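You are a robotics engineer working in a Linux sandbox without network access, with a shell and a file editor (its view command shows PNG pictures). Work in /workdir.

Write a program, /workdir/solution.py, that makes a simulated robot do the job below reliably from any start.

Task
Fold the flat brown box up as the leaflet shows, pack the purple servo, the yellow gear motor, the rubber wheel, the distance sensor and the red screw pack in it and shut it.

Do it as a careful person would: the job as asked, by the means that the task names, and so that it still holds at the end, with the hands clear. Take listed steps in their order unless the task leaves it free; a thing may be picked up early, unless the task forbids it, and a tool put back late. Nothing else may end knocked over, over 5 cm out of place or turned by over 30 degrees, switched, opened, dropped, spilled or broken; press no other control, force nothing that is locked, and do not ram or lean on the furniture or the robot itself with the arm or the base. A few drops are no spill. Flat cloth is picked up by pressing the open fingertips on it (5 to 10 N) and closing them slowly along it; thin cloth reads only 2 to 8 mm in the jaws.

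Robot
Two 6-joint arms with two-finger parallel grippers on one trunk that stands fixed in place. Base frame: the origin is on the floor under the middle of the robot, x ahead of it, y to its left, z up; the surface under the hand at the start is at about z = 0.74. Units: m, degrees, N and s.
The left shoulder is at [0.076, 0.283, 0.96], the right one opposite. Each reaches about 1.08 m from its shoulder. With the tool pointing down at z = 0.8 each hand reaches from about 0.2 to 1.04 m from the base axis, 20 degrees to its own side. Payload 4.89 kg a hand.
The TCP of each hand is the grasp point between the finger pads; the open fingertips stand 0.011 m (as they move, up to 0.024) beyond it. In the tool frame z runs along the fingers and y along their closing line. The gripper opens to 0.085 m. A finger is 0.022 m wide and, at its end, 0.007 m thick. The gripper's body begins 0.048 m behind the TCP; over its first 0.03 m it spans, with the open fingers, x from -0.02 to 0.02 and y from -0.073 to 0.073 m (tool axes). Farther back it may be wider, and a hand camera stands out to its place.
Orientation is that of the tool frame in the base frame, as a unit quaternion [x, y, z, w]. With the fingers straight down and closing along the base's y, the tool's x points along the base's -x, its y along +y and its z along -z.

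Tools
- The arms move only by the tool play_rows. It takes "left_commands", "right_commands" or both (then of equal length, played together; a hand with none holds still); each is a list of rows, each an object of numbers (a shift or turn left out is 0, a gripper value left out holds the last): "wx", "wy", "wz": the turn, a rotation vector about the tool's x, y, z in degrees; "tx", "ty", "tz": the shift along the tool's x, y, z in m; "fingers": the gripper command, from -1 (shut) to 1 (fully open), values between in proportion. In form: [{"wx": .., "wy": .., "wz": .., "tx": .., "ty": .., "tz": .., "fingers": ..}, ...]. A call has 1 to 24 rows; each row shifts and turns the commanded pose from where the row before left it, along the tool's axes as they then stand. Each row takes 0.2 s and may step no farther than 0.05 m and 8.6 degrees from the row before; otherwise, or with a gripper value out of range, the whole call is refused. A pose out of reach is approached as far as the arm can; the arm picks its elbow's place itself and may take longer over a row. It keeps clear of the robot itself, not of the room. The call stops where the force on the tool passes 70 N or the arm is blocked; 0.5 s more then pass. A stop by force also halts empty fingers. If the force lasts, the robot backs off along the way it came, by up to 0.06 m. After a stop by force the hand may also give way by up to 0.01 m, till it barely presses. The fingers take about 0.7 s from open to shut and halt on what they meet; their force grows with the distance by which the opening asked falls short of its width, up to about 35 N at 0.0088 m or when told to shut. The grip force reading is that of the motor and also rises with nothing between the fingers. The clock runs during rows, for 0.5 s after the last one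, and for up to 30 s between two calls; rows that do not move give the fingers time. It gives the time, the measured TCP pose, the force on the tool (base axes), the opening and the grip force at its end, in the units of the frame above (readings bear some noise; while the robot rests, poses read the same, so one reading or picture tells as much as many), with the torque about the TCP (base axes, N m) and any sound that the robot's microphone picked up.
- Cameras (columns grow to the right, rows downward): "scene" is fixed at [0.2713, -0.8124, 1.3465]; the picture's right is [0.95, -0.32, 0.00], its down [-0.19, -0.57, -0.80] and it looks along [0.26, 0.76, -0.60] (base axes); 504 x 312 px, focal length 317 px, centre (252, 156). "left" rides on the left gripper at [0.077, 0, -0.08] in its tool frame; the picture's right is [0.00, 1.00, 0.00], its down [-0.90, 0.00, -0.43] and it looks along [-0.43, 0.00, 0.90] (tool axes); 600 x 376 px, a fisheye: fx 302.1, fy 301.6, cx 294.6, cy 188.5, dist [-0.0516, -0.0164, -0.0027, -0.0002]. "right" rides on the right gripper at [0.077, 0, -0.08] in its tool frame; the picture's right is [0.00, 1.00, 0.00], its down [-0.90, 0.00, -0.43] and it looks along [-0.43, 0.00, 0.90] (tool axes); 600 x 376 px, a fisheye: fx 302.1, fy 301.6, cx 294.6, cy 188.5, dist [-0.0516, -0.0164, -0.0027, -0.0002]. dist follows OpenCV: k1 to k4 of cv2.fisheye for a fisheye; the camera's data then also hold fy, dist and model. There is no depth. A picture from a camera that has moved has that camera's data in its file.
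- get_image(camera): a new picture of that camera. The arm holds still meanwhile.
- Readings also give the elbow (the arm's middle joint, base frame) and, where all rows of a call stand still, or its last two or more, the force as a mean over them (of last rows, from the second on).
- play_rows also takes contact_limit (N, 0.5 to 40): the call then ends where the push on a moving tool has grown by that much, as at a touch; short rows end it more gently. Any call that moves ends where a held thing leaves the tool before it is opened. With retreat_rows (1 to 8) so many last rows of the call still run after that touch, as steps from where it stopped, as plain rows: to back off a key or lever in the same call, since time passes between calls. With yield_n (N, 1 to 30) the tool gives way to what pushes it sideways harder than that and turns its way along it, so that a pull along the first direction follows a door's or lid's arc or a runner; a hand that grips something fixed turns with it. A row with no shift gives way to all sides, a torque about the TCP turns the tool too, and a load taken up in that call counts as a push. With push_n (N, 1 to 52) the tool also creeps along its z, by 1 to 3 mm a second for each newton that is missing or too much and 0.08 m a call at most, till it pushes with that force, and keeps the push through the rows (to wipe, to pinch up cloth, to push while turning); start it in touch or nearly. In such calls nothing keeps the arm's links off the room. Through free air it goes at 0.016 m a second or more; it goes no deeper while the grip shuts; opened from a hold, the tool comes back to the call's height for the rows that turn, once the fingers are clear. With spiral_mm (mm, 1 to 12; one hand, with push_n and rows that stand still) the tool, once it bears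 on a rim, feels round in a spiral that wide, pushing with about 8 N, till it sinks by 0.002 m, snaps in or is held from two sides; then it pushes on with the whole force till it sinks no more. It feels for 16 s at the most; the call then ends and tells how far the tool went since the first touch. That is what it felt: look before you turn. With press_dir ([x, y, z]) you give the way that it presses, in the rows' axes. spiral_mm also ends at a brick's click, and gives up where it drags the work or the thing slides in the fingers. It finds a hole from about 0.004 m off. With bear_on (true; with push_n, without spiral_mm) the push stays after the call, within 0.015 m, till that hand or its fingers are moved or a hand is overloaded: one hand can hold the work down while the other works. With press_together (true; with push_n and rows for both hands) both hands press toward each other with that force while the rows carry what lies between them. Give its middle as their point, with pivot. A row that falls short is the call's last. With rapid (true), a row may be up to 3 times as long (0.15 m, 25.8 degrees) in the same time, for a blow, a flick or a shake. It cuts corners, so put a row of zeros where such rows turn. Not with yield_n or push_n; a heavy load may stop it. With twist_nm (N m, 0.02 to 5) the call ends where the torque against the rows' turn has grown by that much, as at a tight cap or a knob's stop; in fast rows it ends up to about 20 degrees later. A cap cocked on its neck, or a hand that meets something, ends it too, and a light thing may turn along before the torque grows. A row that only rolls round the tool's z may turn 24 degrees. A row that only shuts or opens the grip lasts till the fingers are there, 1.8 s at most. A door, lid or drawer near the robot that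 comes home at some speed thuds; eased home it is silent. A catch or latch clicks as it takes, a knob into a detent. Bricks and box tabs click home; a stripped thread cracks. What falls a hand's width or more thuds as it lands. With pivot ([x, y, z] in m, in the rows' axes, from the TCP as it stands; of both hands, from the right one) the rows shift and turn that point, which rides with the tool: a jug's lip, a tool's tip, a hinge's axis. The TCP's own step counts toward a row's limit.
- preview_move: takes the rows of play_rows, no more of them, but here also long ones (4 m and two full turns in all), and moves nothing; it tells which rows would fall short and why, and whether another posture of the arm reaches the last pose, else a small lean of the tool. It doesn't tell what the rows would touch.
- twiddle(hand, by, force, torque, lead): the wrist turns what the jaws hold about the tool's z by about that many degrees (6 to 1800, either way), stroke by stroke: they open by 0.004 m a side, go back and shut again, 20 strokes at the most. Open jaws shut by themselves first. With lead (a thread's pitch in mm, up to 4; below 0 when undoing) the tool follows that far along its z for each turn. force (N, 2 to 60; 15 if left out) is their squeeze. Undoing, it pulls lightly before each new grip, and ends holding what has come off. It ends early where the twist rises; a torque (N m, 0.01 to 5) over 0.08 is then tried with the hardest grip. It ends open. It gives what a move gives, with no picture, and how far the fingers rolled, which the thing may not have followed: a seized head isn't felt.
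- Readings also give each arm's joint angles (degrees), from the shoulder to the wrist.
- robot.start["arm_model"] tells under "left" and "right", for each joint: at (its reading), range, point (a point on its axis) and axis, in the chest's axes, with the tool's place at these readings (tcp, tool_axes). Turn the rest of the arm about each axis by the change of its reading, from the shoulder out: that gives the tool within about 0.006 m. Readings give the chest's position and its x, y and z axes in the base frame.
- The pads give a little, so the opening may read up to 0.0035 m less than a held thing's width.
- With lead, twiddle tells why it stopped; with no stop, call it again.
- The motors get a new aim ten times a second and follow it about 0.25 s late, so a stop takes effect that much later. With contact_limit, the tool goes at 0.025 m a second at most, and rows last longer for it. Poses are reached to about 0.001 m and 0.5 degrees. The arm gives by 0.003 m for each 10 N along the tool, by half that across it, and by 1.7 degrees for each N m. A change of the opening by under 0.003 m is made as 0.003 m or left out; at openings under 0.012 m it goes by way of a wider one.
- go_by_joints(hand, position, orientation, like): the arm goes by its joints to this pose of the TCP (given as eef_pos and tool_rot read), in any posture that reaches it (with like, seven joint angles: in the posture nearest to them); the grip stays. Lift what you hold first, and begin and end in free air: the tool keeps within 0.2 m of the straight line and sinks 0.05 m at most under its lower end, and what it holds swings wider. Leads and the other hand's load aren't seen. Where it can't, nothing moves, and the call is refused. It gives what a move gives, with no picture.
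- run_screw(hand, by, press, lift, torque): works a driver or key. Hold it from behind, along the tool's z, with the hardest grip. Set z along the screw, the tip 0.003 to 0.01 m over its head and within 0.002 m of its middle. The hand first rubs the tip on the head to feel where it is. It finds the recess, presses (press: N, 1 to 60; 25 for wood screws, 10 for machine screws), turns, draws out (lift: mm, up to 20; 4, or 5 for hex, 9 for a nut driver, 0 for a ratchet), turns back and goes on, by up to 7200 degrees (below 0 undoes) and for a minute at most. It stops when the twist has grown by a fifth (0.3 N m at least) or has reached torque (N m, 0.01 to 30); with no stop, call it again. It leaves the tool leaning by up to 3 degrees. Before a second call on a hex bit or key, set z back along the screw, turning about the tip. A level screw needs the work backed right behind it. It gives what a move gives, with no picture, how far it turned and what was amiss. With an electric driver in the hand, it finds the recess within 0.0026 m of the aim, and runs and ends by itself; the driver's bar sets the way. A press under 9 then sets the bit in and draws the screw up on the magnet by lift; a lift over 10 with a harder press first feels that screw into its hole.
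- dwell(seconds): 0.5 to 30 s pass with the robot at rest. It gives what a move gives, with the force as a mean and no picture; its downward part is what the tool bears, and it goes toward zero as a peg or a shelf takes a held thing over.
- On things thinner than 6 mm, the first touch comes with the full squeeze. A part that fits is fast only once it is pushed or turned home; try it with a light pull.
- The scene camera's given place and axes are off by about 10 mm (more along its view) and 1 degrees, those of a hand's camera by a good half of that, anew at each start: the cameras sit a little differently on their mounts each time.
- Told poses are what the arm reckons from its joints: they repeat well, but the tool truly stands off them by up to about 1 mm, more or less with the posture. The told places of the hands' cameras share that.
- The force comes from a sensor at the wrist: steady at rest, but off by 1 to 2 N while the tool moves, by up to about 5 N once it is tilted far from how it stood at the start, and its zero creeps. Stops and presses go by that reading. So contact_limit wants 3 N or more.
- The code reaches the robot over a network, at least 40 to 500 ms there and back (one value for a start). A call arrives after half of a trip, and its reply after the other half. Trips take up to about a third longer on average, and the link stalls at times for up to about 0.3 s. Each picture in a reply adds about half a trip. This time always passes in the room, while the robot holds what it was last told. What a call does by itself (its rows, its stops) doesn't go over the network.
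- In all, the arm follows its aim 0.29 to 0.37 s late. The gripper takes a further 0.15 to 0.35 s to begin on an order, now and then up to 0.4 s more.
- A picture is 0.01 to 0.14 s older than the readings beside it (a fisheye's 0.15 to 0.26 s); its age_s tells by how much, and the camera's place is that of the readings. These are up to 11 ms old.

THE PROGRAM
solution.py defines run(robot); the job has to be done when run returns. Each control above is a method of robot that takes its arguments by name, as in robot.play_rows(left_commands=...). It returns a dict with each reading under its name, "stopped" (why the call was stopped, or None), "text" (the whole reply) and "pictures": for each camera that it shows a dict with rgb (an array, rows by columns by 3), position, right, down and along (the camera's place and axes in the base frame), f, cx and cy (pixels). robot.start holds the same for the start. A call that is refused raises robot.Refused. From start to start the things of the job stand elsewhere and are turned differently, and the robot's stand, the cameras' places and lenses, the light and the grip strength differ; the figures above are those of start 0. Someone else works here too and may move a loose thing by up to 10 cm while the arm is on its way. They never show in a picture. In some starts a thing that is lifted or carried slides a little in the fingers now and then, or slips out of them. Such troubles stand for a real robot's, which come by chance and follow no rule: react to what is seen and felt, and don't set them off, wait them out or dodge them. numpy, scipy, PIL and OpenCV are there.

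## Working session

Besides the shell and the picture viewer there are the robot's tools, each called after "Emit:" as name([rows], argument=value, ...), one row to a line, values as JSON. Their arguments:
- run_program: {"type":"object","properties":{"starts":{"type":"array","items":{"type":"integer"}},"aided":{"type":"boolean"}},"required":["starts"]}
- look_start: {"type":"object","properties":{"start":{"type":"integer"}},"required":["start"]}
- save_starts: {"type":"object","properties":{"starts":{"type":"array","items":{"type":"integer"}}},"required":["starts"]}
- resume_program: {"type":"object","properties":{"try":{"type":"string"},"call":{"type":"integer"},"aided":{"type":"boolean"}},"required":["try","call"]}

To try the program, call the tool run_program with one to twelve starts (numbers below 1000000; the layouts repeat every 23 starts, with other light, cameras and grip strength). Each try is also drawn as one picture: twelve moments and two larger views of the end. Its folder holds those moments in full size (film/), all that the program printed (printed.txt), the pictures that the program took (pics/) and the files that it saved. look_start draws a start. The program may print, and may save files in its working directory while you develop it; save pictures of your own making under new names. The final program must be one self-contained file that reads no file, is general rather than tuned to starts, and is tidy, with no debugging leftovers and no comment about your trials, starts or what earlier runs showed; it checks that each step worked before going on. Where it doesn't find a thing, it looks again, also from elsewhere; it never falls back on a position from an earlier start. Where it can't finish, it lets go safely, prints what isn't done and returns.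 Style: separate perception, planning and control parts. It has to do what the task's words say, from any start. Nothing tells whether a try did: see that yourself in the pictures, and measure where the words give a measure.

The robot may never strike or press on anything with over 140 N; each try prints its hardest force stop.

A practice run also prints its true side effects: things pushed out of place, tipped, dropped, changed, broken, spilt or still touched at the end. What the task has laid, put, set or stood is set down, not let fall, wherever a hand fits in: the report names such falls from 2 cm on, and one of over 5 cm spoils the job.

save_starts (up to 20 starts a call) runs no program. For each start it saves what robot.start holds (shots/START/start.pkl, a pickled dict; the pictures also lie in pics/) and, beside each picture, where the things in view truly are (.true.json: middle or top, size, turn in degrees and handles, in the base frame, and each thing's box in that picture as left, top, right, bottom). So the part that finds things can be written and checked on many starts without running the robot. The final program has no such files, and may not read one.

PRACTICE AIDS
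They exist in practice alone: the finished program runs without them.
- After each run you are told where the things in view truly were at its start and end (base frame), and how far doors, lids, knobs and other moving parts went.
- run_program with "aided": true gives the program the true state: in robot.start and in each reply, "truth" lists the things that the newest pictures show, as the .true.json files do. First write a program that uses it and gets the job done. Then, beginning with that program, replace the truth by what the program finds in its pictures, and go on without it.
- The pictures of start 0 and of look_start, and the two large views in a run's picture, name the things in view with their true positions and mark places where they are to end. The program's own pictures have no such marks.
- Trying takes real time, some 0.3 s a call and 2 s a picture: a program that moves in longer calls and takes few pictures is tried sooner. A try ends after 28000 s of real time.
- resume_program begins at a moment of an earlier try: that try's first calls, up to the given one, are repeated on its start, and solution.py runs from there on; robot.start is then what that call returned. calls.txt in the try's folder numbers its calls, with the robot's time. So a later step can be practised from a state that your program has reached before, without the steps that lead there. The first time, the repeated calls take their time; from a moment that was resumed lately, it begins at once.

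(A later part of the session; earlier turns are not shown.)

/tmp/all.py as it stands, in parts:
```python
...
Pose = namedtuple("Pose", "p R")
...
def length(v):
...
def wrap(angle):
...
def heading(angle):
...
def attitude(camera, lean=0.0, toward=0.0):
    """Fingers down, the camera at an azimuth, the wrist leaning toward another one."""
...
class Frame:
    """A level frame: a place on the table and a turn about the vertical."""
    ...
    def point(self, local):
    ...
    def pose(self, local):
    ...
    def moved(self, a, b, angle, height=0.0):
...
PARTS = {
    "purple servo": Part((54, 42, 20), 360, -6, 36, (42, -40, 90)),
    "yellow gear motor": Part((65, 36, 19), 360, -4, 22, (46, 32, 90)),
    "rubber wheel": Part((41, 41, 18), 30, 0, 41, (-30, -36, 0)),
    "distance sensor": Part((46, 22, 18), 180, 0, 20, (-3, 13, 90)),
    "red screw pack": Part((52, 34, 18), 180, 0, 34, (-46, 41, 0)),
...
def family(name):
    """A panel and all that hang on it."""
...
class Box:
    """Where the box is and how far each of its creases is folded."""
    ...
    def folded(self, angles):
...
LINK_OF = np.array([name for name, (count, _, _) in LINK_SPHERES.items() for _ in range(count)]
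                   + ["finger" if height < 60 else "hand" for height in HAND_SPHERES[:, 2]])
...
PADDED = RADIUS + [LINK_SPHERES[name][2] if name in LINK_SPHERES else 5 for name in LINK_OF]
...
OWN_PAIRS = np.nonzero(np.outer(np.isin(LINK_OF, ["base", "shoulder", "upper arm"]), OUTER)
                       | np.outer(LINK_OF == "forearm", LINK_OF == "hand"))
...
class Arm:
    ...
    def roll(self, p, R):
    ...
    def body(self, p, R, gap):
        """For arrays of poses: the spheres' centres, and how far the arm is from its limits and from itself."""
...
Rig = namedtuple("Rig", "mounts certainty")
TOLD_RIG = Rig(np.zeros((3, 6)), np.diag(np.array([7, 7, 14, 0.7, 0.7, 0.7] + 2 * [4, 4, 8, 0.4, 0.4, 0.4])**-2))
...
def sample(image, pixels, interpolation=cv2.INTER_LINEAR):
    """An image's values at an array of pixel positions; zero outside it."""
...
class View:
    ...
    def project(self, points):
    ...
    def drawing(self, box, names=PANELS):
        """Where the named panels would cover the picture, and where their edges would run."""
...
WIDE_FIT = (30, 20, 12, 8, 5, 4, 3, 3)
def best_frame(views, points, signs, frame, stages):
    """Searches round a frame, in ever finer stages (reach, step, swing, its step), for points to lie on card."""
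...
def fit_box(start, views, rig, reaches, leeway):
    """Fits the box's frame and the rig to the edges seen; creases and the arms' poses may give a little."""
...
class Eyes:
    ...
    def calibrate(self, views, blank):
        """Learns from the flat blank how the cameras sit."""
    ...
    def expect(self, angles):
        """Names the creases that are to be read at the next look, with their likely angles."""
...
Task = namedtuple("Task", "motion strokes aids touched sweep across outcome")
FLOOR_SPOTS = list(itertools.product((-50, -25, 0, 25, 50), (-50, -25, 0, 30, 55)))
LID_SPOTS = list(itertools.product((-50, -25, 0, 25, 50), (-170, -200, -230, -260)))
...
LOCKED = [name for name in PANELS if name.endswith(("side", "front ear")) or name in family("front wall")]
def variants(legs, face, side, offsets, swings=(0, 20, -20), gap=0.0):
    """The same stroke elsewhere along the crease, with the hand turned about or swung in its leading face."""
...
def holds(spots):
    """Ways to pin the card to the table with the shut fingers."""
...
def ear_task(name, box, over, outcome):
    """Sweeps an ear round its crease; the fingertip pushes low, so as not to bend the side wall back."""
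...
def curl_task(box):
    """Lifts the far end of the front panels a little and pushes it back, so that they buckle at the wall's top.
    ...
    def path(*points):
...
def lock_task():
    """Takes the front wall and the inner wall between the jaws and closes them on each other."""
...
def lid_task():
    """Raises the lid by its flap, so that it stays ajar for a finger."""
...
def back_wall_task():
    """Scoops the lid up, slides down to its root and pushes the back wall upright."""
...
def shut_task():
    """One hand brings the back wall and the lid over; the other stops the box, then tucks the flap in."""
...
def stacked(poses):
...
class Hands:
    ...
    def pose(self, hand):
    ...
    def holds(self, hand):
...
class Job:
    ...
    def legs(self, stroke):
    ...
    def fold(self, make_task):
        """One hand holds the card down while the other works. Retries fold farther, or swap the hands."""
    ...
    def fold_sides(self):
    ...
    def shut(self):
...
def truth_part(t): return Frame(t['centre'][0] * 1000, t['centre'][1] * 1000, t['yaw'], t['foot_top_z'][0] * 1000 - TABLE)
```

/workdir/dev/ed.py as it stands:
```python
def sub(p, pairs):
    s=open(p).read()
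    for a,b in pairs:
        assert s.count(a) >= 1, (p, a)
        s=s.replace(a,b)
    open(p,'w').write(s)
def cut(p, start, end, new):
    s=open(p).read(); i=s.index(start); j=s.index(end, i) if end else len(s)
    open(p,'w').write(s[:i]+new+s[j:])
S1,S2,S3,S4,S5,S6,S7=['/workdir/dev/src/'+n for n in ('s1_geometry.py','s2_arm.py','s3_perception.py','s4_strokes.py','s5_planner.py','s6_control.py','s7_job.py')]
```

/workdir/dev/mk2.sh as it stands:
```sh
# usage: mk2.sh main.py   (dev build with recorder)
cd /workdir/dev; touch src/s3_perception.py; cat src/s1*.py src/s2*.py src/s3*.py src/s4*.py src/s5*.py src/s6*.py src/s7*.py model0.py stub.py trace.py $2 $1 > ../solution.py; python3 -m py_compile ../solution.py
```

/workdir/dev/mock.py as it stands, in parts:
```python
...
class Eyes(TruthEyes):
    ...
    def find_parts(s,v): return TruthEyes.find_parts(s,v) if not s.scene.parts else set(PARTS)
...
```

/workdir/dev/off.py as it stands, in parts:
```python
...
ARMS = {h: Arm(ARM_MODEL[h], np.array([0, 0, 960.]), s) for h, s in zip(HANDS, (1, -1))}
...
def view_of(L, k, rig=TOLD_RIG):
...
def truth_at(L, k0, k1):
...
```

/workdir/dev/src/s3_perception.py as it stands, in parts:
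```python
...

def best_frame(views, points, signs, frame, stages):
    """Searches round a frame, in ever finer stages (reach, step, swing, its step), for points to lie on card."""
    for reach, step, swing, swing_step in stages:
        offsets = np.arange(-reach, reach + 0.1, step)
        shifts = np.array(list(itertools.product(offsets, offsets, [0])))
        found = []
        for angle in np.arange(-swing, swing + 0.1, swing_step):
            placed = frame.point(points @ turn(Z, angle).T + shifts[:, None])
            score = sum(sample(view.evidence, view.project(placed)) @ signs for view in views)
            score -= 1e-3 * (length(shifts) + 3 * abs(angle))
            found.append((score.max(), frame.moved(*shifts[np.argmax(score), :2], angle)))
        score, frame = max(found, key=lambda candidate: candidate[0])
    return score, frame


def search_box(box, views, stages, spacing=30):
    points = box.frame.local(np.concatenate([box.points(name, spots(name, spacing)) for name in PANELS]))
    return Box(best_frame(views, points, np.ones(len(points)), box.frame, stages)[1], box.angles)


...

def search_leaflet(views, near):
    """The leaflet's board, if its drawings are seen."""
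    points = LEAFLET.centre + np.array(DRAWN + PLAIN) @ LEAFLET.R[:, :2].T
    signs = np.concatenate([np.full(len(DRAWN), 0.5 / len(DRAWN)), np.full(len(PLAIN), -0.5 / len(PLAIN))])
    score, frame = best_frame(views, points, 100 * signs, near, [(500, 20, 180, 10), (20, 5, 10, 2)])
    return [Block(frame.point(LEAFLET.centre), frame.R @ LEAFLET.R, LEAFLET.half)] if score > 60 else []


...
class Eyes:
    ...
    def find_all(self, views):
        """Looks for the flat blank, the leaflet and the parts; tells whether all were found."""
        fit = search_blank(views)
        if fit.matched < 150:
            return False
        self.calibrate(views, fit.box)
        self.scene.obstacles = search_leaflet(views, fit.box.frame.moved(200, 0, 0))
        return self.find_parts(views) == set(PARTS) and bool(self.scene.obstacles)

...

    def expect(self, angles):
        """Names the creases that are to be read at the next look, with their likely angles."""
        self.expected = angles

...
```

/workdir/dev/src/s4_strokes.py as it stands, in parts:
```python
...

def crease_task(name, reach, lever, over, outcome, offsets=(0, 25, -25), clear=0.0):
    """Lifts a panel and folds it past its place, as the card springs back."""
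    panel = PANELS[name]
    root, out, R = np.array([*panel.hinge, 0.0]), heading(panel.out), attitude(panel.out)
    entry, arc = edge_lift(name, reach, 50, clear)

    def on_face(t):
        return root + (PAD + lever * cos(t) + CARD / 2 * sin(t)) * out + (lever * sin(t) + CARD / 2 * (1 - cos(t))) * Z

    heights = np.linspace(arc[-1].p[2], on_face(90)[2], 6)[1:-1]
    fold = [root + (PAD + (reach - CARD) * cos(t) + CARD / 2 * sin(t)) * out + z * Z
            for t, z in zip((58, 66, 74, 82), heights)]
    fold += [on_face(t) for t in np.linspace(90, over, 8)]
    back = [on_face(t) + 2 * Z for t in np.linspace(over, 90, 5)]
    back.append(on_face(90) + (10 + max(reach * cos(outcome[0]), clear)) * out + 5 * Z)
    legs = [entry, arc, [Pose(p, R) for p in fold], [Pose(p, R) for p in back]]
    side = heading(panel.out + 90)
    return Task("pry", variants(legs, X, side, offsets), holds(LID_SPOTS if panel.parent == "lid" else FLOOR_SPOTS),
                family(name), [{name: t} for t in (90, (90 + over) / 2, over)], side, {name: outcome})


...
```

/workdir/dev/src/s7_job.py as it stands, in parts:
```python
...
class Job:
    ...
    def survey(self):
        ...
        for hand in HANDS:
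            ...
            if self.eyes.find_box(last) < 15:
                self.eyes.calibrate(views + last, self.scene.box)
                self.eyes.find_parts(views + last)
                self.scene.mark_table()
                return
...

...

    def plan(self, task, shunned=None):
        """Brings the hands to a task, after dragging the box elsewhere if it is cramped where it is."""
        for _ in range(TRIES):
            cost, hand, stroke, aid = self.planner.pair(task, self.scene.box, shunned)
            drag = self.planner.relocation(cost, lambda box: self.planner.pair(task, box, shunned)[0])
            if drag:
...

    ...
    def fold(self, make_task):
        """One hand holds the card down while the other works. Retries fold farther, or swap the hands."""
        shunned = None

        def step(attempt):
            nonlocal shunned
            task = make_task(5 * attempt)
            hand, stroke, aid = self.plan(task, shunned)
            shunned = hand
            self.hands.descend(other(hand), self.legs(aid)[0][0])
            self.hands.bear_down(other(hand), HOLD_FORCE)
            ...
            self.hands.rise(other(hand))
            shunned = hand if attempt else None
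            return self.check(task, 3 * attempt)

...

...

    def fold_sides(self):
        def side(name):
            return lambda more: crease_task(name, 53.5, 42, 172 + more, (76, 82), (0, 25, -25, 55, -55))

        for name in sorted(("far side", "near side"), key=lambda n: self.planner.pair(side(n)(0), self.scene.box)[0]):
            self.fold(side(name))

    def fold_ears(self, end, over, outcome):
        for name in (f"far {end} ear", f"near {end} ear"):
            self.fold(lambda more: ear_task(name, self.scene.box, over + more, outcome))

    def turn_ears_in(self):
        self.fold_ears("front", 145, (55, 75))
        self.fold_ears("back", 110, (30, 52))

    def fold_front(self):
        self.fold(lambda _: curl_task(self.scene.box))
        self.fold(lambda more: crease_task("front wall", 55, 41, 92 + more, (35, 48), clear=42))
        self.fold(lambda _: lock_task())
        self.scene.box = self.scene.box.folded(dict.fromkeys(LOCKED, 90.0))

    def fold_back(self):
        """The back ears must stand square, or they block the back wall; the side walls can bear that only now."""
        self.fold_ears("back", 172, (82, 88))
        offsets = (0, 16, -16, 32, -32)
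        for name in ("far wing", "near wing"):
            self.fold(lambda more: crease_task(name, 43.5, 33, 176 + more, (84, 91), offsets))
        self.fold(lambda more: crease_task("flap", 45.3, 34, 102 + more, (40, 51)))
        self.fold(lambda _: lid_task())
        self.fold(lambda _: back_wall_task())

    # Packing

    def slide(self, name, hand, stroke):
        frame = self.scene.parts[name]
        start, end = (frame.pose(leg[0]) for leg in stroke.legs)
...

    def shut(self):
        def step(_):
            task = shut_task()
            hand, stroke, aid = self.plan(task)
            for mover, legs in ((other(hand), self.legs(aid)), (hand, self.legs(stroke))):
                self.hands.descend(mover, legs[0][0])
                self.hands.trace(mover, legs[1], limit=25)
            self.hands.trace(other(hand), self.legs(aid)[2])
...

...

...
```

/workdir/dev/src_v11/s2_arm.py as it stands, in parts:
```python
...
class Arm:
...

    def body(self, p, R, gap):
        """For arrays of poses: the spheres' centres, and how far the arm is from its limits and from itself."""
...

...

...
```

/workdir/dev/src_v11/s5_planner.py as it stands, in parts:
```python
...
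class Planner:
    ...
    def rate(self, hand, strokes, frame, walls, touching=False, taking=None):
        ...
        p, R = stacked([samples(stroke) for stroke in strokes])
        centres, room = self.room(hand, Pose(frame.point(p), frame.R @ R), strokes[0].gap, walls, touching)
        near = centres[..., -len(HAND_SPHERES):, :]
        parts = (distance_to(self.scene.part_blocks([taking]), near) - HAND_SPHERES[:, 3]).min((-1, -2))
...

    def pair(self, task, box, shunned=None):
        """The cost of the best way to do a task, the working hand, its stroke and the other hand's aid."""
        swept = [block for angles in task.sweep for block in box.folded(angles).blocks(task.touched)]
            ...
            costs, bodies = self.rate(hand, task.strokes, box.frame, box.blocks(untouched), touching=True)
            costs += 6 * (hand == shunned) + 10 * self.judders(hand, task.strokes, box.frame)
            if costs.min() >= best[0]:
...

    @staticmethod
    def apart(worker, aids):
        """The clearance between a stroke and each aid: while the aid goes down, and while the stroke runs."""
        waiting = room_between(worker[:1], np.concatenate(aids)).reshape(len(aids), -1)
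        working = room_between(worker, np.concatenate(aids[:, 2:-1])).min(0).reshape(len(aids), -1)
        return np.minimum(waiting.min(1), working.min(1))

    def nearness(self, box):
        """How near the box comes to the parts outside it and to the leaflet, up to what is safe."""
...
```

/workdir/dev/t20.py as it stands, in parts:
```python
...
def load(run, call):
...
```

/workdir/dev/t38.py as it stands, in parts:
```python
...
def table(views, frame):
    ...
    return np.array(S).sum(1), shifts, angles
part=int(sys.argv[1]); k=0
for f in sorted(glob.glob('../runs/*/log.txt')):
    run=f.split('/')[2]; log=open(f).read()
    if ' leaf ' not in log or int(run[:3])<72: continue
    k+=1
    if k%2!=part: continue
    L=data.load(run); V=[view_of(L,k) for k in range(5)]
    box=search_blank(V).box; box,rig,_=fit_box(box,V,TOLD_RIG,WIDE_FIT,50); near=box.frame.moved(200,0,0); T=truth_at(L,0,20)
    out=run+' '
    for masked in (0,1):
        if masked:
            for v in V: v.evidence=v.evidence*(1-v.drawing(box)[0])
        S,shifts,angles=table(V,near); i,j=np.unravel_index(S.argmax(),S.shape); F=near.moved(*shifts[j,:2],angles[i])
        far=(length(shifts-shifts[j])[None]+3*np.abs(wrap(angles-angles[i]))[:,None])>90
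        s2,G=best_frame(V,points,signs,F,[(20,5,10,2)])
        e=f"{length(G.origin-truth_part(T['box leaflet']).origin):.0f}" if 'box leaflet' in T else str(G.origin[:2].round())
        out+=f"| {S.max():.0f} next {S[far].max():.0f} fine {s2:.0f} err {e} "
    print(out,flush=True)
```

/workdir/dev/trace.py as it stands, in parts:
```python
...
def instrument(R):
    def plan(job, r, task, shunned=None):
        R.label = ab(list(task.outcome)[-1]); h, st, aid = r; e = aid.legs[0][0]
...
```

```bash
cd /workdir/dev; export OMP_NUM_THREADS=1; python3 - <<'EOF'
s=open('t38.py').read()
i=s.index('part=int')
s=s[:i]+'''part=int(sys.argv[1]); k=0
for f in sorted(glob.glob('../runs/*/log.txt')):
    run=f.split('/')[2]; log=open(f).read()
    if ' leaf ' not in log or int(run[:3])<66: continue
    if int(run.split('start')[1])%23 not in (2,4,18,10,14): continue
    k+=1
    if k%2!=part: continue
    L=data.load(run); SS=pickle.load(open(f.replace('log.txt','states.pkl'),'rb')); n0=min(SS); rig=Rig(*SS[n0]['rig']); box=Box(Frame(*SS[n0]['frame']))
    V=[view_of(L,k,rig) for k in range(len(L)) if L[k]['n']<=n0]
    near=box.frame.moved(200,0,0); T=truth_at(L,0,20); t0=time.time()
    out=run+f' {int(run.split("start")[1])%23} {len(V)} '
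    for masked in (1,):
        if masked:
            for v in V: v.evidence=v.evidence*(1-v.drawing(box)[0])
        S,shifts,angles=table(V,near); i,j=np.unravel_index(S.argmax(),S.shape); F=near.moved(*shifts[j,:2],angles[i])
        far=(length(shifts-shifts[j])[None]+3*np.abs(wrap(angles-angles[i]))[:,None])>90
        s2,G=best_frame(V,points,signs,F,[(20,5,10,2)])
        e=f"{length(G.origin-truth_part(T['box leaflet']).origin):.0f}" if 'box leaflet' in T else str(G.origin[:2].round())
        out+=f"| {S.max():.0f} next {S[far].max():.0f} fine {s2:.0f} err {e} {G.angle:.0f} {time.time()-t0:.0f}s"
    print(out,flush=True)
'''
open('t39.py','w').write(s)
EOF
(python3 t39.py 0 > /tmp/a0.txt 2>&1 &) ; sleep 2; python3 t39.py 1 > /tmp/a1.txt 2>&1; sleep 20; sort /tmp/a0.txt /tmp/a1.txt
```

```text
068_start152 14 14 | 420 next 269 fine 463 err 5 -89 5s
068_start171 10 14 | 424 next 274 fine 493 err 5 -75 5s
068_start202 18 14 | 385 next 276 fine 425 err [952.  39.] -31 6s
069_start240 10 14 | 411 next 256 fine 501 err 7 -75 5s
069_start244 14 14 | 463 next 294 fine 488 err 8 -89 5s
069_start248 18 14 | 343 next 264 fine 375 err [948.  42.] -31 5s
074_start303 4 14 | 301 next 182 fine 303 err [1107. -275.] -94 5s
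074_start313 14 14 | 446 next 290 fine 480 err 3 -89 5s
074_start317 18 14 | 361 next 260 fine 375 err [950.  33.] -33 5s
078_start336 14 14 | 437 next 279 fine 489 err 10 -87 5s
080_start347 2 14 | 281 next 176 fine 299 err 12 -49 5s
080_start349 4 14 | 292 next 176 fine 295 err [1107. -274.] -92 6s
080_start355 10 14 | 424 next 258 fine 497 err 10 -75 6s
080_start359 14 14 | 409 next 277 fine 443 err 7 -89 6s
```

```bash
cd /workdir/dev; ./lg 080_start351 454 516 100 | grep -v 'box moved [0-9] '; grep -E '^ plan|^#.*(=|cut)' ../runs/080_start351/log.txt | tail -22 | head -16 | cut -c1-90; echo; ./lg 080_start352 283 296 150;  ./lg 080_start352 322 336 150; ./lg 080_start352 596 612 250; grep -E '^ plan|^#.*(=|cut|TROU)' ../runs/080_start352/log.txt | sed -n 12,30p | cut -c1-90
```

```text
  454 r 24r 31.6,-283.6,174.0 F 1,0,0 g0.0 
  455 r 6r 22.4,-200.9,128.2 F 1,0,0 g0.0 
  456 l 24r -132.8,-198.4,128.1 F 2,0,1 g40.5 
  457 l 3r -144.3,-222.4,128.5 F 1,-0,1 g40.5 
  458 l 1r -144.2,-222.4,128.6 F 2,0,0 g0.0 
  462 r 4r 25.4,-200.3,62.2 F 1,0,1 g0.0 
  463 r 7r 25.5,-199.7,13.7 F 1,0,1 g0.0 
  464 r 10rP 25.9,-199.8,6.5 F -8,-1,46 g0.0 
  465 r 4rP 26.0,-199.8,6.3 F 2,-1,44 g0.0 
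  466 l 4r -144.5,-221.5,62.6 F 2,-1,1 g0.0 
  467 l 8r -143.7,-222.0,9.8 F 1,-0,1 g0.0 
  468 l 2r -143.1,-221.6,5.1 F 1,-1,1 g0.0 
  469 l 14r -143.9,-221.2,-0.8 F 1,-0,1 g0.0 
  470 l 4r -144.3,-220.9,-1.7 F 2,0,0 g0.0 
  471 l 8r -139.2,-221.2,-2.9 F -20,-0,2 g0.0 
  472 l 7r -125.6,-221.6,30.5 F -5,-1,1 g0.0 
#472 cut nw 8/12
  473 l 9r -75.8,-221.0,32.9 F -2,-1,3 g0.0 
  474 l 9r -120.6,-220.7,32.1 F 2,-0,1 g0.0 
  475 l 5r -120.5,-219.7,130.7 F 1,0,0 g0.0 
  476 r 4r 21.1,-200.7,17.4 F 1,0,-0 g0.0 
  477 r 6r 21.5,-200.0,129.9 F 1,1,0 g0.0 
#480 949s BAD nw=66/62 e0.8,0.8,0.2
  481 l 3r -144.2,-222.5,130.4 F 2,-0,1 g0.0 
  482 r 3r 25.1,-200.1,130.1 F 1,1,0 g0.0 
  486 r 4r 25.0,-200.3,61.9 F 1,1,0 g0.0 
  487 r 7r 24.8,-200.3,13.6 F 1,1,0 g0.0 
  488 r 10rP 25.6,-200.3,6.7 F -8,-2,44 g0.0 
  489 r 4rP 25.6,-200.3,6.5 F 1,2,44 g0.0 
  490 l 4r -144.3,-221.7,61.9 F 1,-1,1 g0.0 
  491 l 8r -143.9,-222.1,9.2 F 1,0,0 g0.0 
  492 l 2r -143.5,-221.8,4.6 F 1,-0,1 g0.0 
  493 l 14r -143.3,-220.9,-1.3 F 1,0,0 g0.0 
  494 l 4r -143.9,-220.9,-2.5 F 1,-0,1 g0.0 
  495 l 8r -134.5,-220.9,-2.6 F -8,-1,2 g0.0 
  496 l 7r -118.4,-220.7,30.6 F 1,-0,0 g0.0 
#496 slip
  497 l 3r -143.9,-220.4,30.9 F 2,-0,0 g0.0 
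  498 l 5r -144.4,-222.3,4.6 F 1,-1,1 g0.0 
  499 l 14r -144.0,-221.3,-1.3 F 1,0,1 g0.0 
  500 l 4r -143.7,-222.0,-2.2 F 1,-1,1 g0.0 
  501 l 8r -134.3,-222.3,-2.2 F -8,-1,1 g0.0 
  502 l 7r -118.2,-221.7,30.9 F 1,-0,0 g0.0 
#502 slip
  503 l 3r -144.2,-222.1,31.0 F 2,-0,0 g0.0 
  504 l 5r -144.3,-221.4,4.3 F 2,-0,1 g0.0 
  505 l 14r -144.4,-221.6,-0.9 F 1,-0,1 g0.0 
  506 l 4r -144.3,-220.9,-2.2 F 1,-1,1 g0.0 
  507 l 8r -134.7,-221.5,-2.1 F -9,-1,2 g0.0 
  508 l 7r -118.5,-221.8,31.1 F 1,-0,0 g0.0 
#508 slip
  509 l 3r -144.2,-221.3,30.7 F 2,-0,0 g0.0 
  510 l 5r -144.3,-222.2,4.8 F 1,-0,0 g0.0 
  511 l 14r -143.3,-221.3,-0.8 F 1,-1,0 g0.0 
  512 l 4r -143.9,-221.7,-1.9 F 1,-0,1 g0.0 
  513 l 8r -134.5,-222.0,-1.5 F -10,-0,4 g0.0 
  514 l 7r -118.6,-222.1,30.7 F 2,-0,-0 g0.0 
#514 slip
  515 l 3r -144.5,-221.5,31.5 F 2,-0,0 g0.0 
#515 TROUBLE the edge slips off the fingertip
  516 l 5r -143.8,-221.2,129.4 F 1,-0,-0 g0.0 
 plan nbe r at -80,-123,13 z-0.2,0.2,-1.0 aid 0,30 z-0.0,-0.4,-0.9
#407 791s nbe=89/87 e0.8,0.2,-0.0
 plan fw l at 144,-222,9 z-0.0,0.3,-0.9 aid -25,-230 z0.4,-0.4,-0.8
#438 856s fw=89/89 e0.4,1.0,0.2
 plan nw l at -144,-222,9 z-0.0,-0.3,-0.9 aid 25,-200 z-0.4,0.0,-0.9
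#472 cut nw 8/12
#480 949s BAD nw=66/62 e0.8,0.8,0.2
 plan nw l at -144,-222,9 z-0.0,-0.3,-0.9 aid 25,-200 z-0.4,0.0,-0.9
 plan nw l at -144,-222,9 z-0.0,-0.3,-0.9 aid 25,-200 z-0.4,0.0,-0.9
 plan nw l at -144,-222,9 z-0.0,-0.3,-0.9 aid 25,-200 z-0.4,0.0,-0.9
#600 1262s nw=93/92 e0.5,1.0,0.2
 plan f r at -0,-366,9 z-0.3,0.0,-0.9 aid 0,-170 z0.3,-0.3,-0.9
#619 cut f 10/12
#627 1324s f=46/49 e0.5,1.4,0.3
 plan l r at 25,-365,17 z0.0,0.7,-0.7 aid 0,-50 z0.3,-0.3,-0.9
#638 cut l 8/9

  283 l 3r 0.2,114.1,63.3 F 1,2,-2 g84.8 
  284 l 6r -0.5,89.4,57.6 F 0,2,-2 g84.8 
  285 l 5r -0.4,69.2,65.9 F 2,3,-3 g85.3 
  286 l 4r -0.1,54.1,67.3 F 1,5,-2 g85.3 
  287 l 4r -0.5,66.7,60.3 F 0,3,-2 g58.9 
  288 l 4r -0.3,65.4,54.6 F 1,2,1 g54.0 
  289 l 4r 0.0,65.1,50.4 F 1,0,4 g49.1 
  290 l 4r 0.3,66.0,43.8 F -1,1,1 g44.3 stopped in row 4 (left hand): the held thing left the tool; the commanded pose is now the measured one
  291 l 4r 0.5,63.5,42.8 F -4,-1,30 g51.6 
  292 l 4r 0.4,63.4,41.4 F -1,-9,31 g52.9 
  293 l 4r 0.4,63.5,37.2 F 4,-9,24 g52.1 
  294 l 4r 0.3,63.5,35.4 F -3,4,5 g51.3 stopped in row 2 (left hand): the held thing left the tool; the commanded pose is now the measured one
#294 TROUBLE the left hand is blocked
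  295 l 1r 0.5,63.9,35.6 F 0,2,-1 g66.7 
  296 l 23r -1.1,114.5,128.2 F 1,2,-2 g66.4 
  322 r 6r 0.5,92.7,59.0 F -4,1,-1 g85.3 
  323 r 5r 0.3,73.0,66.6 F -4,2,-2 g85.3 
  324 r 4r 0.8,58.5,68.6 F -4,7,-2 g85.3 
  325 r 4r 2.2,70.5,61.6 F -2,4,-1 g58.9 
  326 r 4r 1.0,69.4,57.0 F -3,8,4 g54.0 
  327 r 4r 1.6,70.2,57.4 F -6,7,20 g50.0 
  328 r 2r 1.0,69.6,56.9 F 6,8,14 g50.5 
  329 r 4r 0.7,70.0,56.1 F -4,4,0 g50.0 stopped in row 3 (right hand): the held thing left the tool; the commanded pose is now the measured one
  330 r 3r 0.7,68.6,53.7 F 0,2,12 g50.0 
  331 r 4r 0.8,65.4,49.8 F -2,2,4 g45.9 stopped in row 3 (right hand): the held thing left the tool; the commanded pose is now the measured one
  332 r 3r 0.9,65.5,50.1 F -3,2,3 g45.6 stopped in row 3 (right hand): the held thing left the tool; the commanded pose is now the measured one
  333 r 3r 0.8,65.5,49.5 F -3,2,3 g45.6 stopped in row 3 (right hand): the held thing left the tool; the commanded pose is now the measured one
  334 r 3r 0.9,65.8,48.6 F -4,1,3 g45.6 stopped in row 3 (right hand): the held thing left the tool; the commanded pose is now the measured one
#334 TROUBLE the right hand is blocked
  335 r 1r 1.2,66.5,47.6 F -2,1,1 g60.5 
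  336 r 21r 0.0,115.2,129.3 F -5,1,-1 g60.8 
  596 l 6r -5.1,0.1,130.5 F 1,1,-1 g0.0 
#599 box moved 3 e0.7,1.1,-1.4
#599 1182s bw=33/-0 l=30/28 e0.7,1.1,-1.4
  600 l 17r -183.6,259.3,128.8 F 1,-1,-0 g0.0 
  601 r 24r -21.9,-350.2,270.4 F -0,0,-0 g0.0 
  602 r 8r -32.3,-397.3,329.5 F -0,-0,0 g0.0 
  603 l 1r -183.5,259.2,128.9 F 0,-0,0 g59.9 
#604 see purple servo -1.2,0.2,0.0
  605 l 4r -182.8,258.9,61.8 F 1,-0,1 g59.9 
  606 l 9r -182.3,258.9,3.8 F 1,-0,-0 g59.9 
  607 l 1r -182.3,258.9,3.9 F 0,-0,-0 g35.9 
  608 l 5r -182.7,258.8,99.5 F 2,-0,-0 g4.3 stopped in row 5 (left hand): the held thing left the tool; the commanded pose is now the measured one
#608 TROUBLE the left hand did not arrive
  609 l 3r -183.1,259.1,129.8 F 0,-0,0 g0.0 
  611 l 7r -131.4,357.7,330.1 F 0,-1,0 g0.0 
  612 r 6r -38.1,-235.0,330.2 F -0,0,0 g0.0 
#140 cut nfe 2/17
#148 278s BAD nfe=-8/-8 e0.5,-0.9,0.0
 plan nfe l at -134,112,13 z-0.0,-0.3,-1.0 aid 0,-25 z0.3,0.3,-0.9
#167 311s nfe=77/77 e0.4,-0.5,-0.0
 plan fbe r at 147,-93,13 z0.2,0.2,-1.0 aid 0,0 z0.3,-0.3,-0.9
#186 348s fbe=56/54 e0.1,-0.5,-0.2
 plan nbe r at -139,-109,13 z-0.2,0.2,-1.0 aid 0,30 z-0.4,0.0,-0.9
#197 cut nbe 3/17
#205 385s BAD nbe=-9/-7 e0.2,-0.8,-0.4
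 plan nbe r at -136,-112,13 z-0.2,0.2,-1.0 aid 0,55 z-0.3,-0.3,-0.9
#224 422s nbe=53/56 e0.2,-0.6,-0.0
 plan wt l at -12,214,7 z0.0,0.0,-1.0 aid 0,0 z0.0,0.4,-0.9
#247 465s fw=0/0 wt=70/66 iw=0/3 e-0.0,-0.5,-0.5
 plan fw l at -25,202,9 z-0.3,0.0,-0.9 aid -25,0 z-0.3,0.3,-0.9
#271 510s fw=46/47 e-0.3,0.0,-0.6
 plan nfe l at -0,114,63 z-0.0,-0.8,-0.6 aid 0,-50 z-0.3,0.3,-0.9
#294 TROUBLE the left hand is blocked
 plan nfe r at -0,117,65 z-0.3,-0.8,-0.6 aid 0,-25 z0.6,-0.0,-0.8
#334 TROUBLE the right hand is blocked
```

```bash
cd /workdir/dev; export OMP_NUM_THREADS=1; grep -E '^ plan' ../runs/080_start348/log.txt | tail -4; cat > t40.py <<'EOF'
from off import *
SS=pickle.load(open('../runs/080_start348/states.pkl','rb')); S=SS[666]; F=Frame(*S['frame']); print(F.origin,F.angle)
task=shut_task()
L=data.load('080_start348'); l=[l for l in L if l['n']==673][0]; P={h:Pose(*p) for h,p in l['poses'].items()}
def pick(strokes,h): return min(strokes,key=lambda s:length(F.pose(s.legs[0][0]).p[:2]-P[h].p[:2])+100*np.abs(F.pose(s.legs[0][0]).R-P[h].R).sum())
st=pick(task.strokes,'right'); aid=pick(task.aids,'left')
ca,ra=ARMS['left'].body(*stacked([F.pose(aid.legs[1][0])]),0)
poses=[p for leg in st.legs for p in leg]
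for k,p in enumerate(poses):
    q=F.pose(p); c,r=ARMS['right'].body(*stacked([q]),0); i,j=OWN_PAIRS; own=(length(c[0,i]-c[0,j])-PADDED[i]-PADDED[j]); m=own.argmin()
    d=length(c[0][:,None]-ca[0])-PADDED[:,None]-PADDED; a,b=np.unravel_index(d.argmin(),d.shape)
    print(k,p.p.round(),'room',r.round(),'own',own[m].round(),LINK_OF[i[m]],LINK_OF[j[m]],'other',d.min().round(),LINK_OF[a],LINK_OF[b],'roll',np.degrees(ARMS['right'].roll(*q)).round())
print([poses.index(p) if 0 else None for p in []], len(poses), np.linspace(0, len(poses) - 1, 9).round())
l=[l for l in L if l['n']==673][0]; print(l['reply']['right_joint angles'] if 'right_joint angles' in l['reply'] else l['reply'].keys()); print(ARMS['right'].range)
EOF
python3 t40.py
```

```text
 plan l r at -0,-238,32 z-0.3,0.7,-0.6 aid 20,122 z0.3,-0.7,-0.7
 plan l r at -0,-238,32 z-0.3,0.7,-0.6 aid 20,122 z0.3,-0.7,-0.7
 plan l r at -0,-238,32 z-0.3,0.7,-0.6 aid 20,122 z0.3,-0.7,-0.7
 plan l r at 20,-238,32 z-0.3,0.7,-0.6 aid 20,122 z0.3,-0.7,-0.7
[ 477.98 -151.79  740.  ] -19.396032585119034
0 [  -0. -238.   32.] room [100.] own 128.0 upper arm wrist 2 other 319.0 finger finger roll 132.0
1 [  -0. -163.   18.] room [95.] own 120.0 upper arm wrist 2 other 244.0 finger finger roll 142.0
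2 [  -0. -129.    7.] room [95.] own 121.0 upper arm wrist 2 other 212.0 finger finger roll 147.0
3 [  -0. -124.   18.] room [58.] own 121.0 upper arm wrist 2 other 204.0 finger finger roll 157.0
4 [  -0. -117.   26.] room [23.] own 127.0 upper arm wrist 2 other 196.0 finger finger roll 166.0
5 [  -0. -109.   32.] room [-21.] own 140.0 upper arm wrist 2 other 185.0 hand finger roll 177.0
6 [  -0. -102.   37.] room [13.] own 155.0 forearm hand other 156.0 hand finger roll -169.0
7 [   0. -103.   38.] room [44.] own 148.0 forearm hand other 141.0 hand finger roll -161.0
8 [   0. -106.   41.] room [74.] own 141.0 forearm hand other 128.0 hand finger roll -153.0
9 [   0. -108.   44.] room [104.] own 134.0 forearm hand other 115.0 hand finger roll -146.0
10 [   0. -109.   47.] room [122.] own 122.0 forearm hand other 103.0 hand finger roll -139.0
11 [   0. -104.   57.] room [117.] own 117.0 forearm hand other 97.0 hand finger roll -135.0
12 [  0. -98.  65.] room [114.] own 114.0 forearm hand other 92.0 hand finger roll -133.0
13 [  0. -87.  69.] room [125.] own 128.0 forearm hand other 101.0 hand finger roll -141.0
14 [  0. -62.  79.] room [76.] own 147.0 forearm hand other 122.0 hand finger roll -153.0
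15 [ -0. -44.  85.] room [40.] own 158.0 forearm hand other 127.0 finger finger roll -162.0
16 [ -0. -38.  77.] room [43.] own 159.0 forearm hand other 118.0 finger finger roll -161.0
17 [ -0. -22.  67.] room [49.] own 160.0 forearm hand other 100.0 finger finger roll -160.0
18 [ -0. -22.  58.] room [50.] own 161.0 forearm hand other 98.0 finger finger roll -160.0
[] 19 [ 0.  2.  4.  7.  9. 11. 14. 16. 18.]
dict_keys(['stopped', 'text', 'taken', 'truth', 'pictures'])
[[-170.  170.]
 [ -95.  112.]
 [   2.  164.]
 [ -66.  273.]
 [-170.  170.]
 [-175.  175.]]
```

```bash
cd /workdir/dev; cat > /tmp/e.py <<'EOF'
import sys; sys.path.insert(0,'/workdir/dev')
from ed import *
sub(S3, [
('''def best_frame(views, points, signs, frame, stages):
    """Searches round a frame, in ever finer stages (reach, step, swing, its step), for points to lie on card."""
''', '''def best_frame(views, maps, points, signs, frame, stages):
    """Searches round a frame, in ever finer stages (reach, step, swing, its step), for points to match the maps."""
'''),
('score = sum(sample(view.evidence, view.project(placed)) @ signs for view in views)', 'score = sum(sample(image, view.project(placed)) @ signs for view, image in zip(views, maps))'),
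('''    return Box(best_frame(views, points, np.ones(len(points)), box.frame, stages)[1], box.angles)''',
 '''    maps = [view.evidence for view in views]
    return Box(best_frame(views, maps, points, np.ones(len(points)), box.frame, stages)[1], box.angles)'''),
('''def search_leaflet(views, near):
    """The leaflet's board, if its drawings are seen."""
''', '''def search_leaflet(views, blank):
    """The leaflet's board, if its drawings are seen; the blank, of the same brown, is left out."""
    maps = [view.evidence * (1 - view.drawing(blank)[0]) for view in views]
'''),
('''    score, frame = best_frame(views, points, 100 * signs, near, [(500, 20, 180, 10), (20, 5, 10, 2)])''',
 '''    stages = [(500, 20, 180, 10), (20, 5, 10, 2)]
    score, frame = best_frame(views, maps, points, 100 * signs, blank.frame.moved(200, 0, 0), stages)'''),
])
cut(S3, '        if fit.matched < 150:', '    def expect(', '''        return fit.matched >= 150 and self.take_stock(views, fit.box)

    def take_stock(self, views, blank):
        """Learns from the flat blank how the cameras sit; tells whether the other things are found then."""
        self.scene.box, self.rig, _ = fit_box(blank, views, TOLD_RIG, WIDE_FIT, 50)
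        self.scene.obstacles = search_leaflet(views, self.scene.box)
        return self.find_parts(views) == set(PARTS) and bool(self.scene.obstacles)

''')
sub(S7, [('''                self.eyes.calibrate(views + last, self.scene.box)
                self.eyes.find_parts(views + last)
''', '''                self.eyes.take_stock(views + last, self.scene.box)
''')])

sub(S4, [
('''def crease_task(name, reach, lever, over, outcome, offsets=(0, 25, -25), clear=0.0):
    """Lifts a panel and folds it past its place, as the card springs back."""''',
 '''def crease_task(name, box, reach, lever, over, outcome, offsets=(0, 25, -25), clear=0.0):
    """Lifts a panel and folds it past its place, as the card springs back; only a low edge has to be pried up."""'''),
('''    legs = [entry, arc, [Pose(p, R) for p in fold], [Pose(p, R) for p in back]]
    side = heading(panel.out + 90)
    return Task("pry", variants(legs, X, side, offsets), holds(LID_SPOTS if panel.parent == "lid" else FLOOR_SPOTS),
                family(name), [{name: t} for t in (90, (90 + over) / 2, over)], side, {name: outcome})
''', '''    fold, back = ([Pose(p, R) for p in path] for path in (fold, back))
    low, side = box.angles[name] < 18, heading(panel.out + 90)
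    legs = [entry, arc, fold, back] if low else [entry[:1], arc[1:], fold, back]
    return Task("pry" if low else "push", variants(legs, X, side, offsets),
                holds(LID_SPOTS if panel.parent == "lid" else FLOOR_SPOTS), family(name),
                [{name: t} for t in (90, (90 + over) / 2, over)], side, {name: outcome})
'''),
])
sub(S5, [
('''        centres, room = self.room(hand, Pose(frame.point(p), frame.R @ R), strokes[0].gap, walls, touching)
''', '''        poses = Pose(frame.point(p), frame.R @ R)
        centres, room = self.room(hand, poses, strokes[0].gap, walls, touching)
        room[self.arms[hand].overruns(*poses)] = -1
'''),
('''    def pair(self, task, box, shunned=None):
        """The cost of the best way to do a task, the working hand, its stroke and the other hand's aid."""''',
 '''    @staticmethod
    def distrust(hand, strokes, failed):
        """What each stroke costs more because the hand has failed before, most of all in the same attitude."""
        attitudes = np.array([stroke.legs[0][0].R for stroke in strokes])
        return sum(4 + 2 * np.isclose(attitudes, R, atol=0.1).all((1, 2)) for tried, R in failed if tried == hand)

    def pair(self, task, box, failed=()):
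        """The cost of the best way to do a task, the working hand, its stroke and the other hand's aid."""'''),
('costs += 6 * (hand == shunned) + 10', 'costs += self.distrust(hand, task.strokes, failed) + 10'),
])
sub(S2, [('''    def body(self, p, R, gap):''', '''    def overruns(self, p, R):
        """For sequences of poses: whether the last joint would have to pass its stop between two of them."""
        return (np.abs(np.diff(self.roll(p, R))) > np.pi).any(-1)

    def body(self, p, R, gap):''')])
sub(S7, [
('def plan(self, task, shunned=None):', 'def plan(self, task, failed):'),
('self.planner.pair(task, self.scene.box, shunned)', 'self.planner.pair(task, self.scene.box, failed)'),
('self.planner.pair(task, box, shunned)', 'self.planner.pair(task, box, failed)'),
('''        shunned = None

        def step(attempt):
            nonlocal shunned
            task = make_task(5 * attempt)
            hand, stroke, aid = self.plan(task, shunned)
            shunned = hand
''', '''        failed = []

        def step(attempt):
            task = make_task(self.scene.box, 5 * attempt)
            hand, stroke, aid = self.plan(task, failed)
            failed.append((hand, stroke.legs[0][0].R))
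'''),
('''            shunned = hand if attempt else None
''', '''            if not attempt:
                failed.clear()
'''),
('Retries fold farther, or swap the hands.', 'Retries fold farther, then in other ways.'),
('''    def shut(self):
        def step(_):
            task = shut_task()
            hand, stroke, aid = self.plan(task)
''', '''    def shut(self):
        task, failed = shut_task(), []

        def step(_):
            hand, stroke, aid = self.plan(task, failed)
            failed.append((hand, stroke.legs[0][0].R))
'''),
])
cut(S7, '    def fold_sides(self):', '    # Packing', '''    def fold_sides(self):
        def task(name, box, more=0):
            return crease_task(name, box, 53.5, 42, 172 + more, (76, 82), (0, 25, -25, 55, -55))

        def cost(name):
            return self.planner.pair(task(name, self.scene.box), self.scene.box)[0]

        for name in sorted(("far side", "near side"), key=cost):
            self.fold(functools.partial(task, name))

    def fold_ears(self, end, over, outcome):
        for name in (f"far {end} ear", f"near {end} ear"):
            self.fold(lambda box, more: ear_task(name, box, over + more, outcome))

    def turn_ears_in(self):
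        self.fold_ears("front", 145, (55, 75))
        self.fold_ears("back", 110, (30, 52))

    def fold_front(self):
        self.fold(lambda box, _: curl_task(box))
        self.fold(lambda box, more: crease_task("front wall", box, 55, 41, 92 + more, (35, 48), clear=42))
        self.fold(lambda *_: lock_task())
        self.scene.box = self.scene.box.folded(dict.fromkeys(LOCKED, 90.0))

    def fold_back(self):
        """The back ears must stand square, or they block the back wall; the side walls can bear that only now."""
        self.fold_ears("back", 172, (82, 88))
        offsets = (0, 16, -16, 32, -32)
        for name in ("far wing", "near wing"):
            self.fold(lambda box, more: crease_task(name, box, 43.5, 33, 176 + more, (84, 91), offsets))
        self.fold(lambda box, more: crease_task("flap", box, 45.3, 34, 102 + more, (40, 51)))
        self.fold(lambda *_: lid_task())
        self.fold(lambda *_: back_wall_task())

''')
EOF
python3 /tmp/e.py; awk 'length>120{print FILENAME":"FNR}' src/*.py; python3 unused.py; sed -i 's/def plan(job, r, task, shunned=None)/def plan(job, r, task, failed)/' trace.py; cat mock.py | head -60; cat allmock.sh
```

```text
[]
import sys, json, pickle, os
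for f in ('s1_geometry','s2_arm','s4_strokes','s5_planner','s6_control','s7_job'): exec(open(f'src/{f}.py').read())
exec(open('stub.py').read()); exec(open('model0.py').read())
def truth(k):
    T={}
    for c in ('scene','left','right'):
        for t in json.load(open(f'../shots/{k}/pics/000_{c}.true.json'))['things']: T[t['name']]=t
    return T
GUESS={2:(380,-150,-78),4:(340,-150,-78),18:(330,-230,-120),22:(330,-330,-110)}
class MockRobot:
    class Refused(Exception): pass
    def __init__(s,k):
        s.start=pickle.load(open(f'../shots/{k}/start.pkl','rb')); s.r=dict(s.start); s.k=k; s.worst={}; s.job=None; s.n=0; s.t=0; s.grip=None
    def play_rows(s,**kw):
        h='left' if 'left_commands' in kw else 'right'; rows=kw[h+'_commands']; assert 1<=len(rows)<=24; s.n+=1
        p=np.array(s.r[h+'_eef_pos']); R=Rotation.from_quat(s.r[h+'_tool_rot']).as_matrix(); poses=[]; s.r=dict(s.r); F=np.zeros(3); s.t+=0.8
        if 'push_n' in kw:
            d=R@kw['press_dir']; p=p+d*(0.006+(0 if kw.get('bear_on') else 0.001)); F=-d*(kw['push_n'] if kw.get('bear_on') else 5)
        for row in rows:
            t=np.array([row.get(k,0) for k in('tx','ty','tz')]); w=np.array([row.get(k,0) for k in('wx','wy','wz')]); assert length(t)<=0.05 and length(w)<=8.6
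            s.t+=max(0.2,length(t)/0.025 if 'contact_limit' in kw else 0)
            p=p+R@t; R=R@cv2.Rodrigues(np.radians(w).astype(float))[0]; poses.append(Pose(p*1000+TIP*R[:,2],R))
            if 'fingers' in row:
                g=(row['fingers']+1)/2*0.085
                if g==0 and poses[-1].p[2]<TABLE+45: g=0.0095
                s.r[h+'_finger_gap']=g
        s.r[h+'_eef_pos']=p; s.r[h+'_tool_rot']=Rotation.from_matrix(R).as_quat(); s.r[h+'_force']=F
        A=s.job.planner.arms; c,e=A[h].body(*stacked(poses),s.r[h+'_finger_gap']*1000); o=A[other(h)].body(*stacked([tip_pose(s.r,other(h))]),0)[0]
        for n,v in (('ease',e.min()),('arms',room_between(c,o).min()),('leaf',(distance_to([s.leaf],c)-RADIUS).min()),('parts',(distance_to([b for b in s.job.scene.part_blocks(s.job.now)],c)-RADIUS).min())):
            if v<s.worst.get(n,(1e9,))[0]: s.worst[n]=(v,s.job.now)
        return s.r
class Eyes(TruthEyes):
    def views(s,c): return []
    def watch_box(s,expected=None): s.scene.box=s.scene.box.folded(expected or {})
    def watch_part(s,*a): pass
    def find_box(s,v): pass
    def find_parts(s,v): return TruthEyes.find_parts(s,v) if not s.scene.parts else set(PARTS)
    def find_table(s,v):
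        f=f'tables/{s.robot.k}.pkl'
        if os.path.exists(f):
            from scipy.spatial import Delaunay
            D=Delaunay(pickle.load(open(f,'rb'))); s.scene.on_table=lambda p:D.find_simplex(p[:,:2])>=0
        else: TruthEyes.find_table(s,v)
def wrapm(name,fn):
    old=getattr(Job,name)
    def new(self,*a): fn(self,*a); return old(self,*a)
    setattr(Job,name,new)
def nm(job,task): job.now=''.join(w[0] for w in list(task.outcome)[-1].split()); job.task=task
wrapm('plan',nm); wrapm('pick',lambda j,n:setattr(j,'now',n)); wrapm('drag',lambda j,h,s,sh:print(f' [{j.now}: drag {h[0]} {sh}]',end=''))
wrapm('ready',lambda j,s:(lambda c:print(f' [{j.now} {c:.1f}]',end='') if c>5 and len(s)==2 else 0)(j.planner.pair(j.task,j.scene.box)[0]) if '-c' in sys.argv else 0)
_o=Trouble.__init__; Trouble.__init__=lambda s,*a:(_o(s,*a),print(f' !{job.now}:{a[0]}',end=''))[0]
_l=Hands.lever; Hands.lever=lambda *a:_l(*a) or True
import time
if '-v' in sys.argv:
    _r=Planner.route
    def route(self,hand,start,end,gap,partner):
        r=_r(self,hand,start,end,gap,partner)
        if r[0]<0:
            walls=self.scene.box.blocks() if self.scene.box else []
            c,e=self.arms[hand].body(*stacked([start]+r[1]),gap); print(job.now,hand,start.p.round(),end.p.round(),r[0],'ease',e.min().round(),'room',self.room(hand,stacked([start]+r[1]),gap,walls,False)[1].round(),'arm',room_between(c,partner).min().round())
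export OMP_NUM_THREADS=1 OPENBLAS_NUM_THREADS=1; (timeout 570 python3 mock.py $1 0 1 3 4 5 6 7 8 9 10 2 > /tmp/a.txt 2>&1 &  timeout 570 python3 mock.py $1 11 12 13 14 15 16 17 19 20 21 22 18 > /tmp/b.txt 2>&1; wait); cat /tmp/a.txt /tmp/b.txt | sed 's/The box is folded, packed and shut./ OK/; s/the arms find no free way/noway/g; s/distance sensor/sen/g' | paste - - | tr -s ' \t' ' ' | cut -c1-260
```

```bash
cd /workdir/dev; cp -r src src_v12; sh mk2.sh m_stress.py
```

```text
(no output)
```

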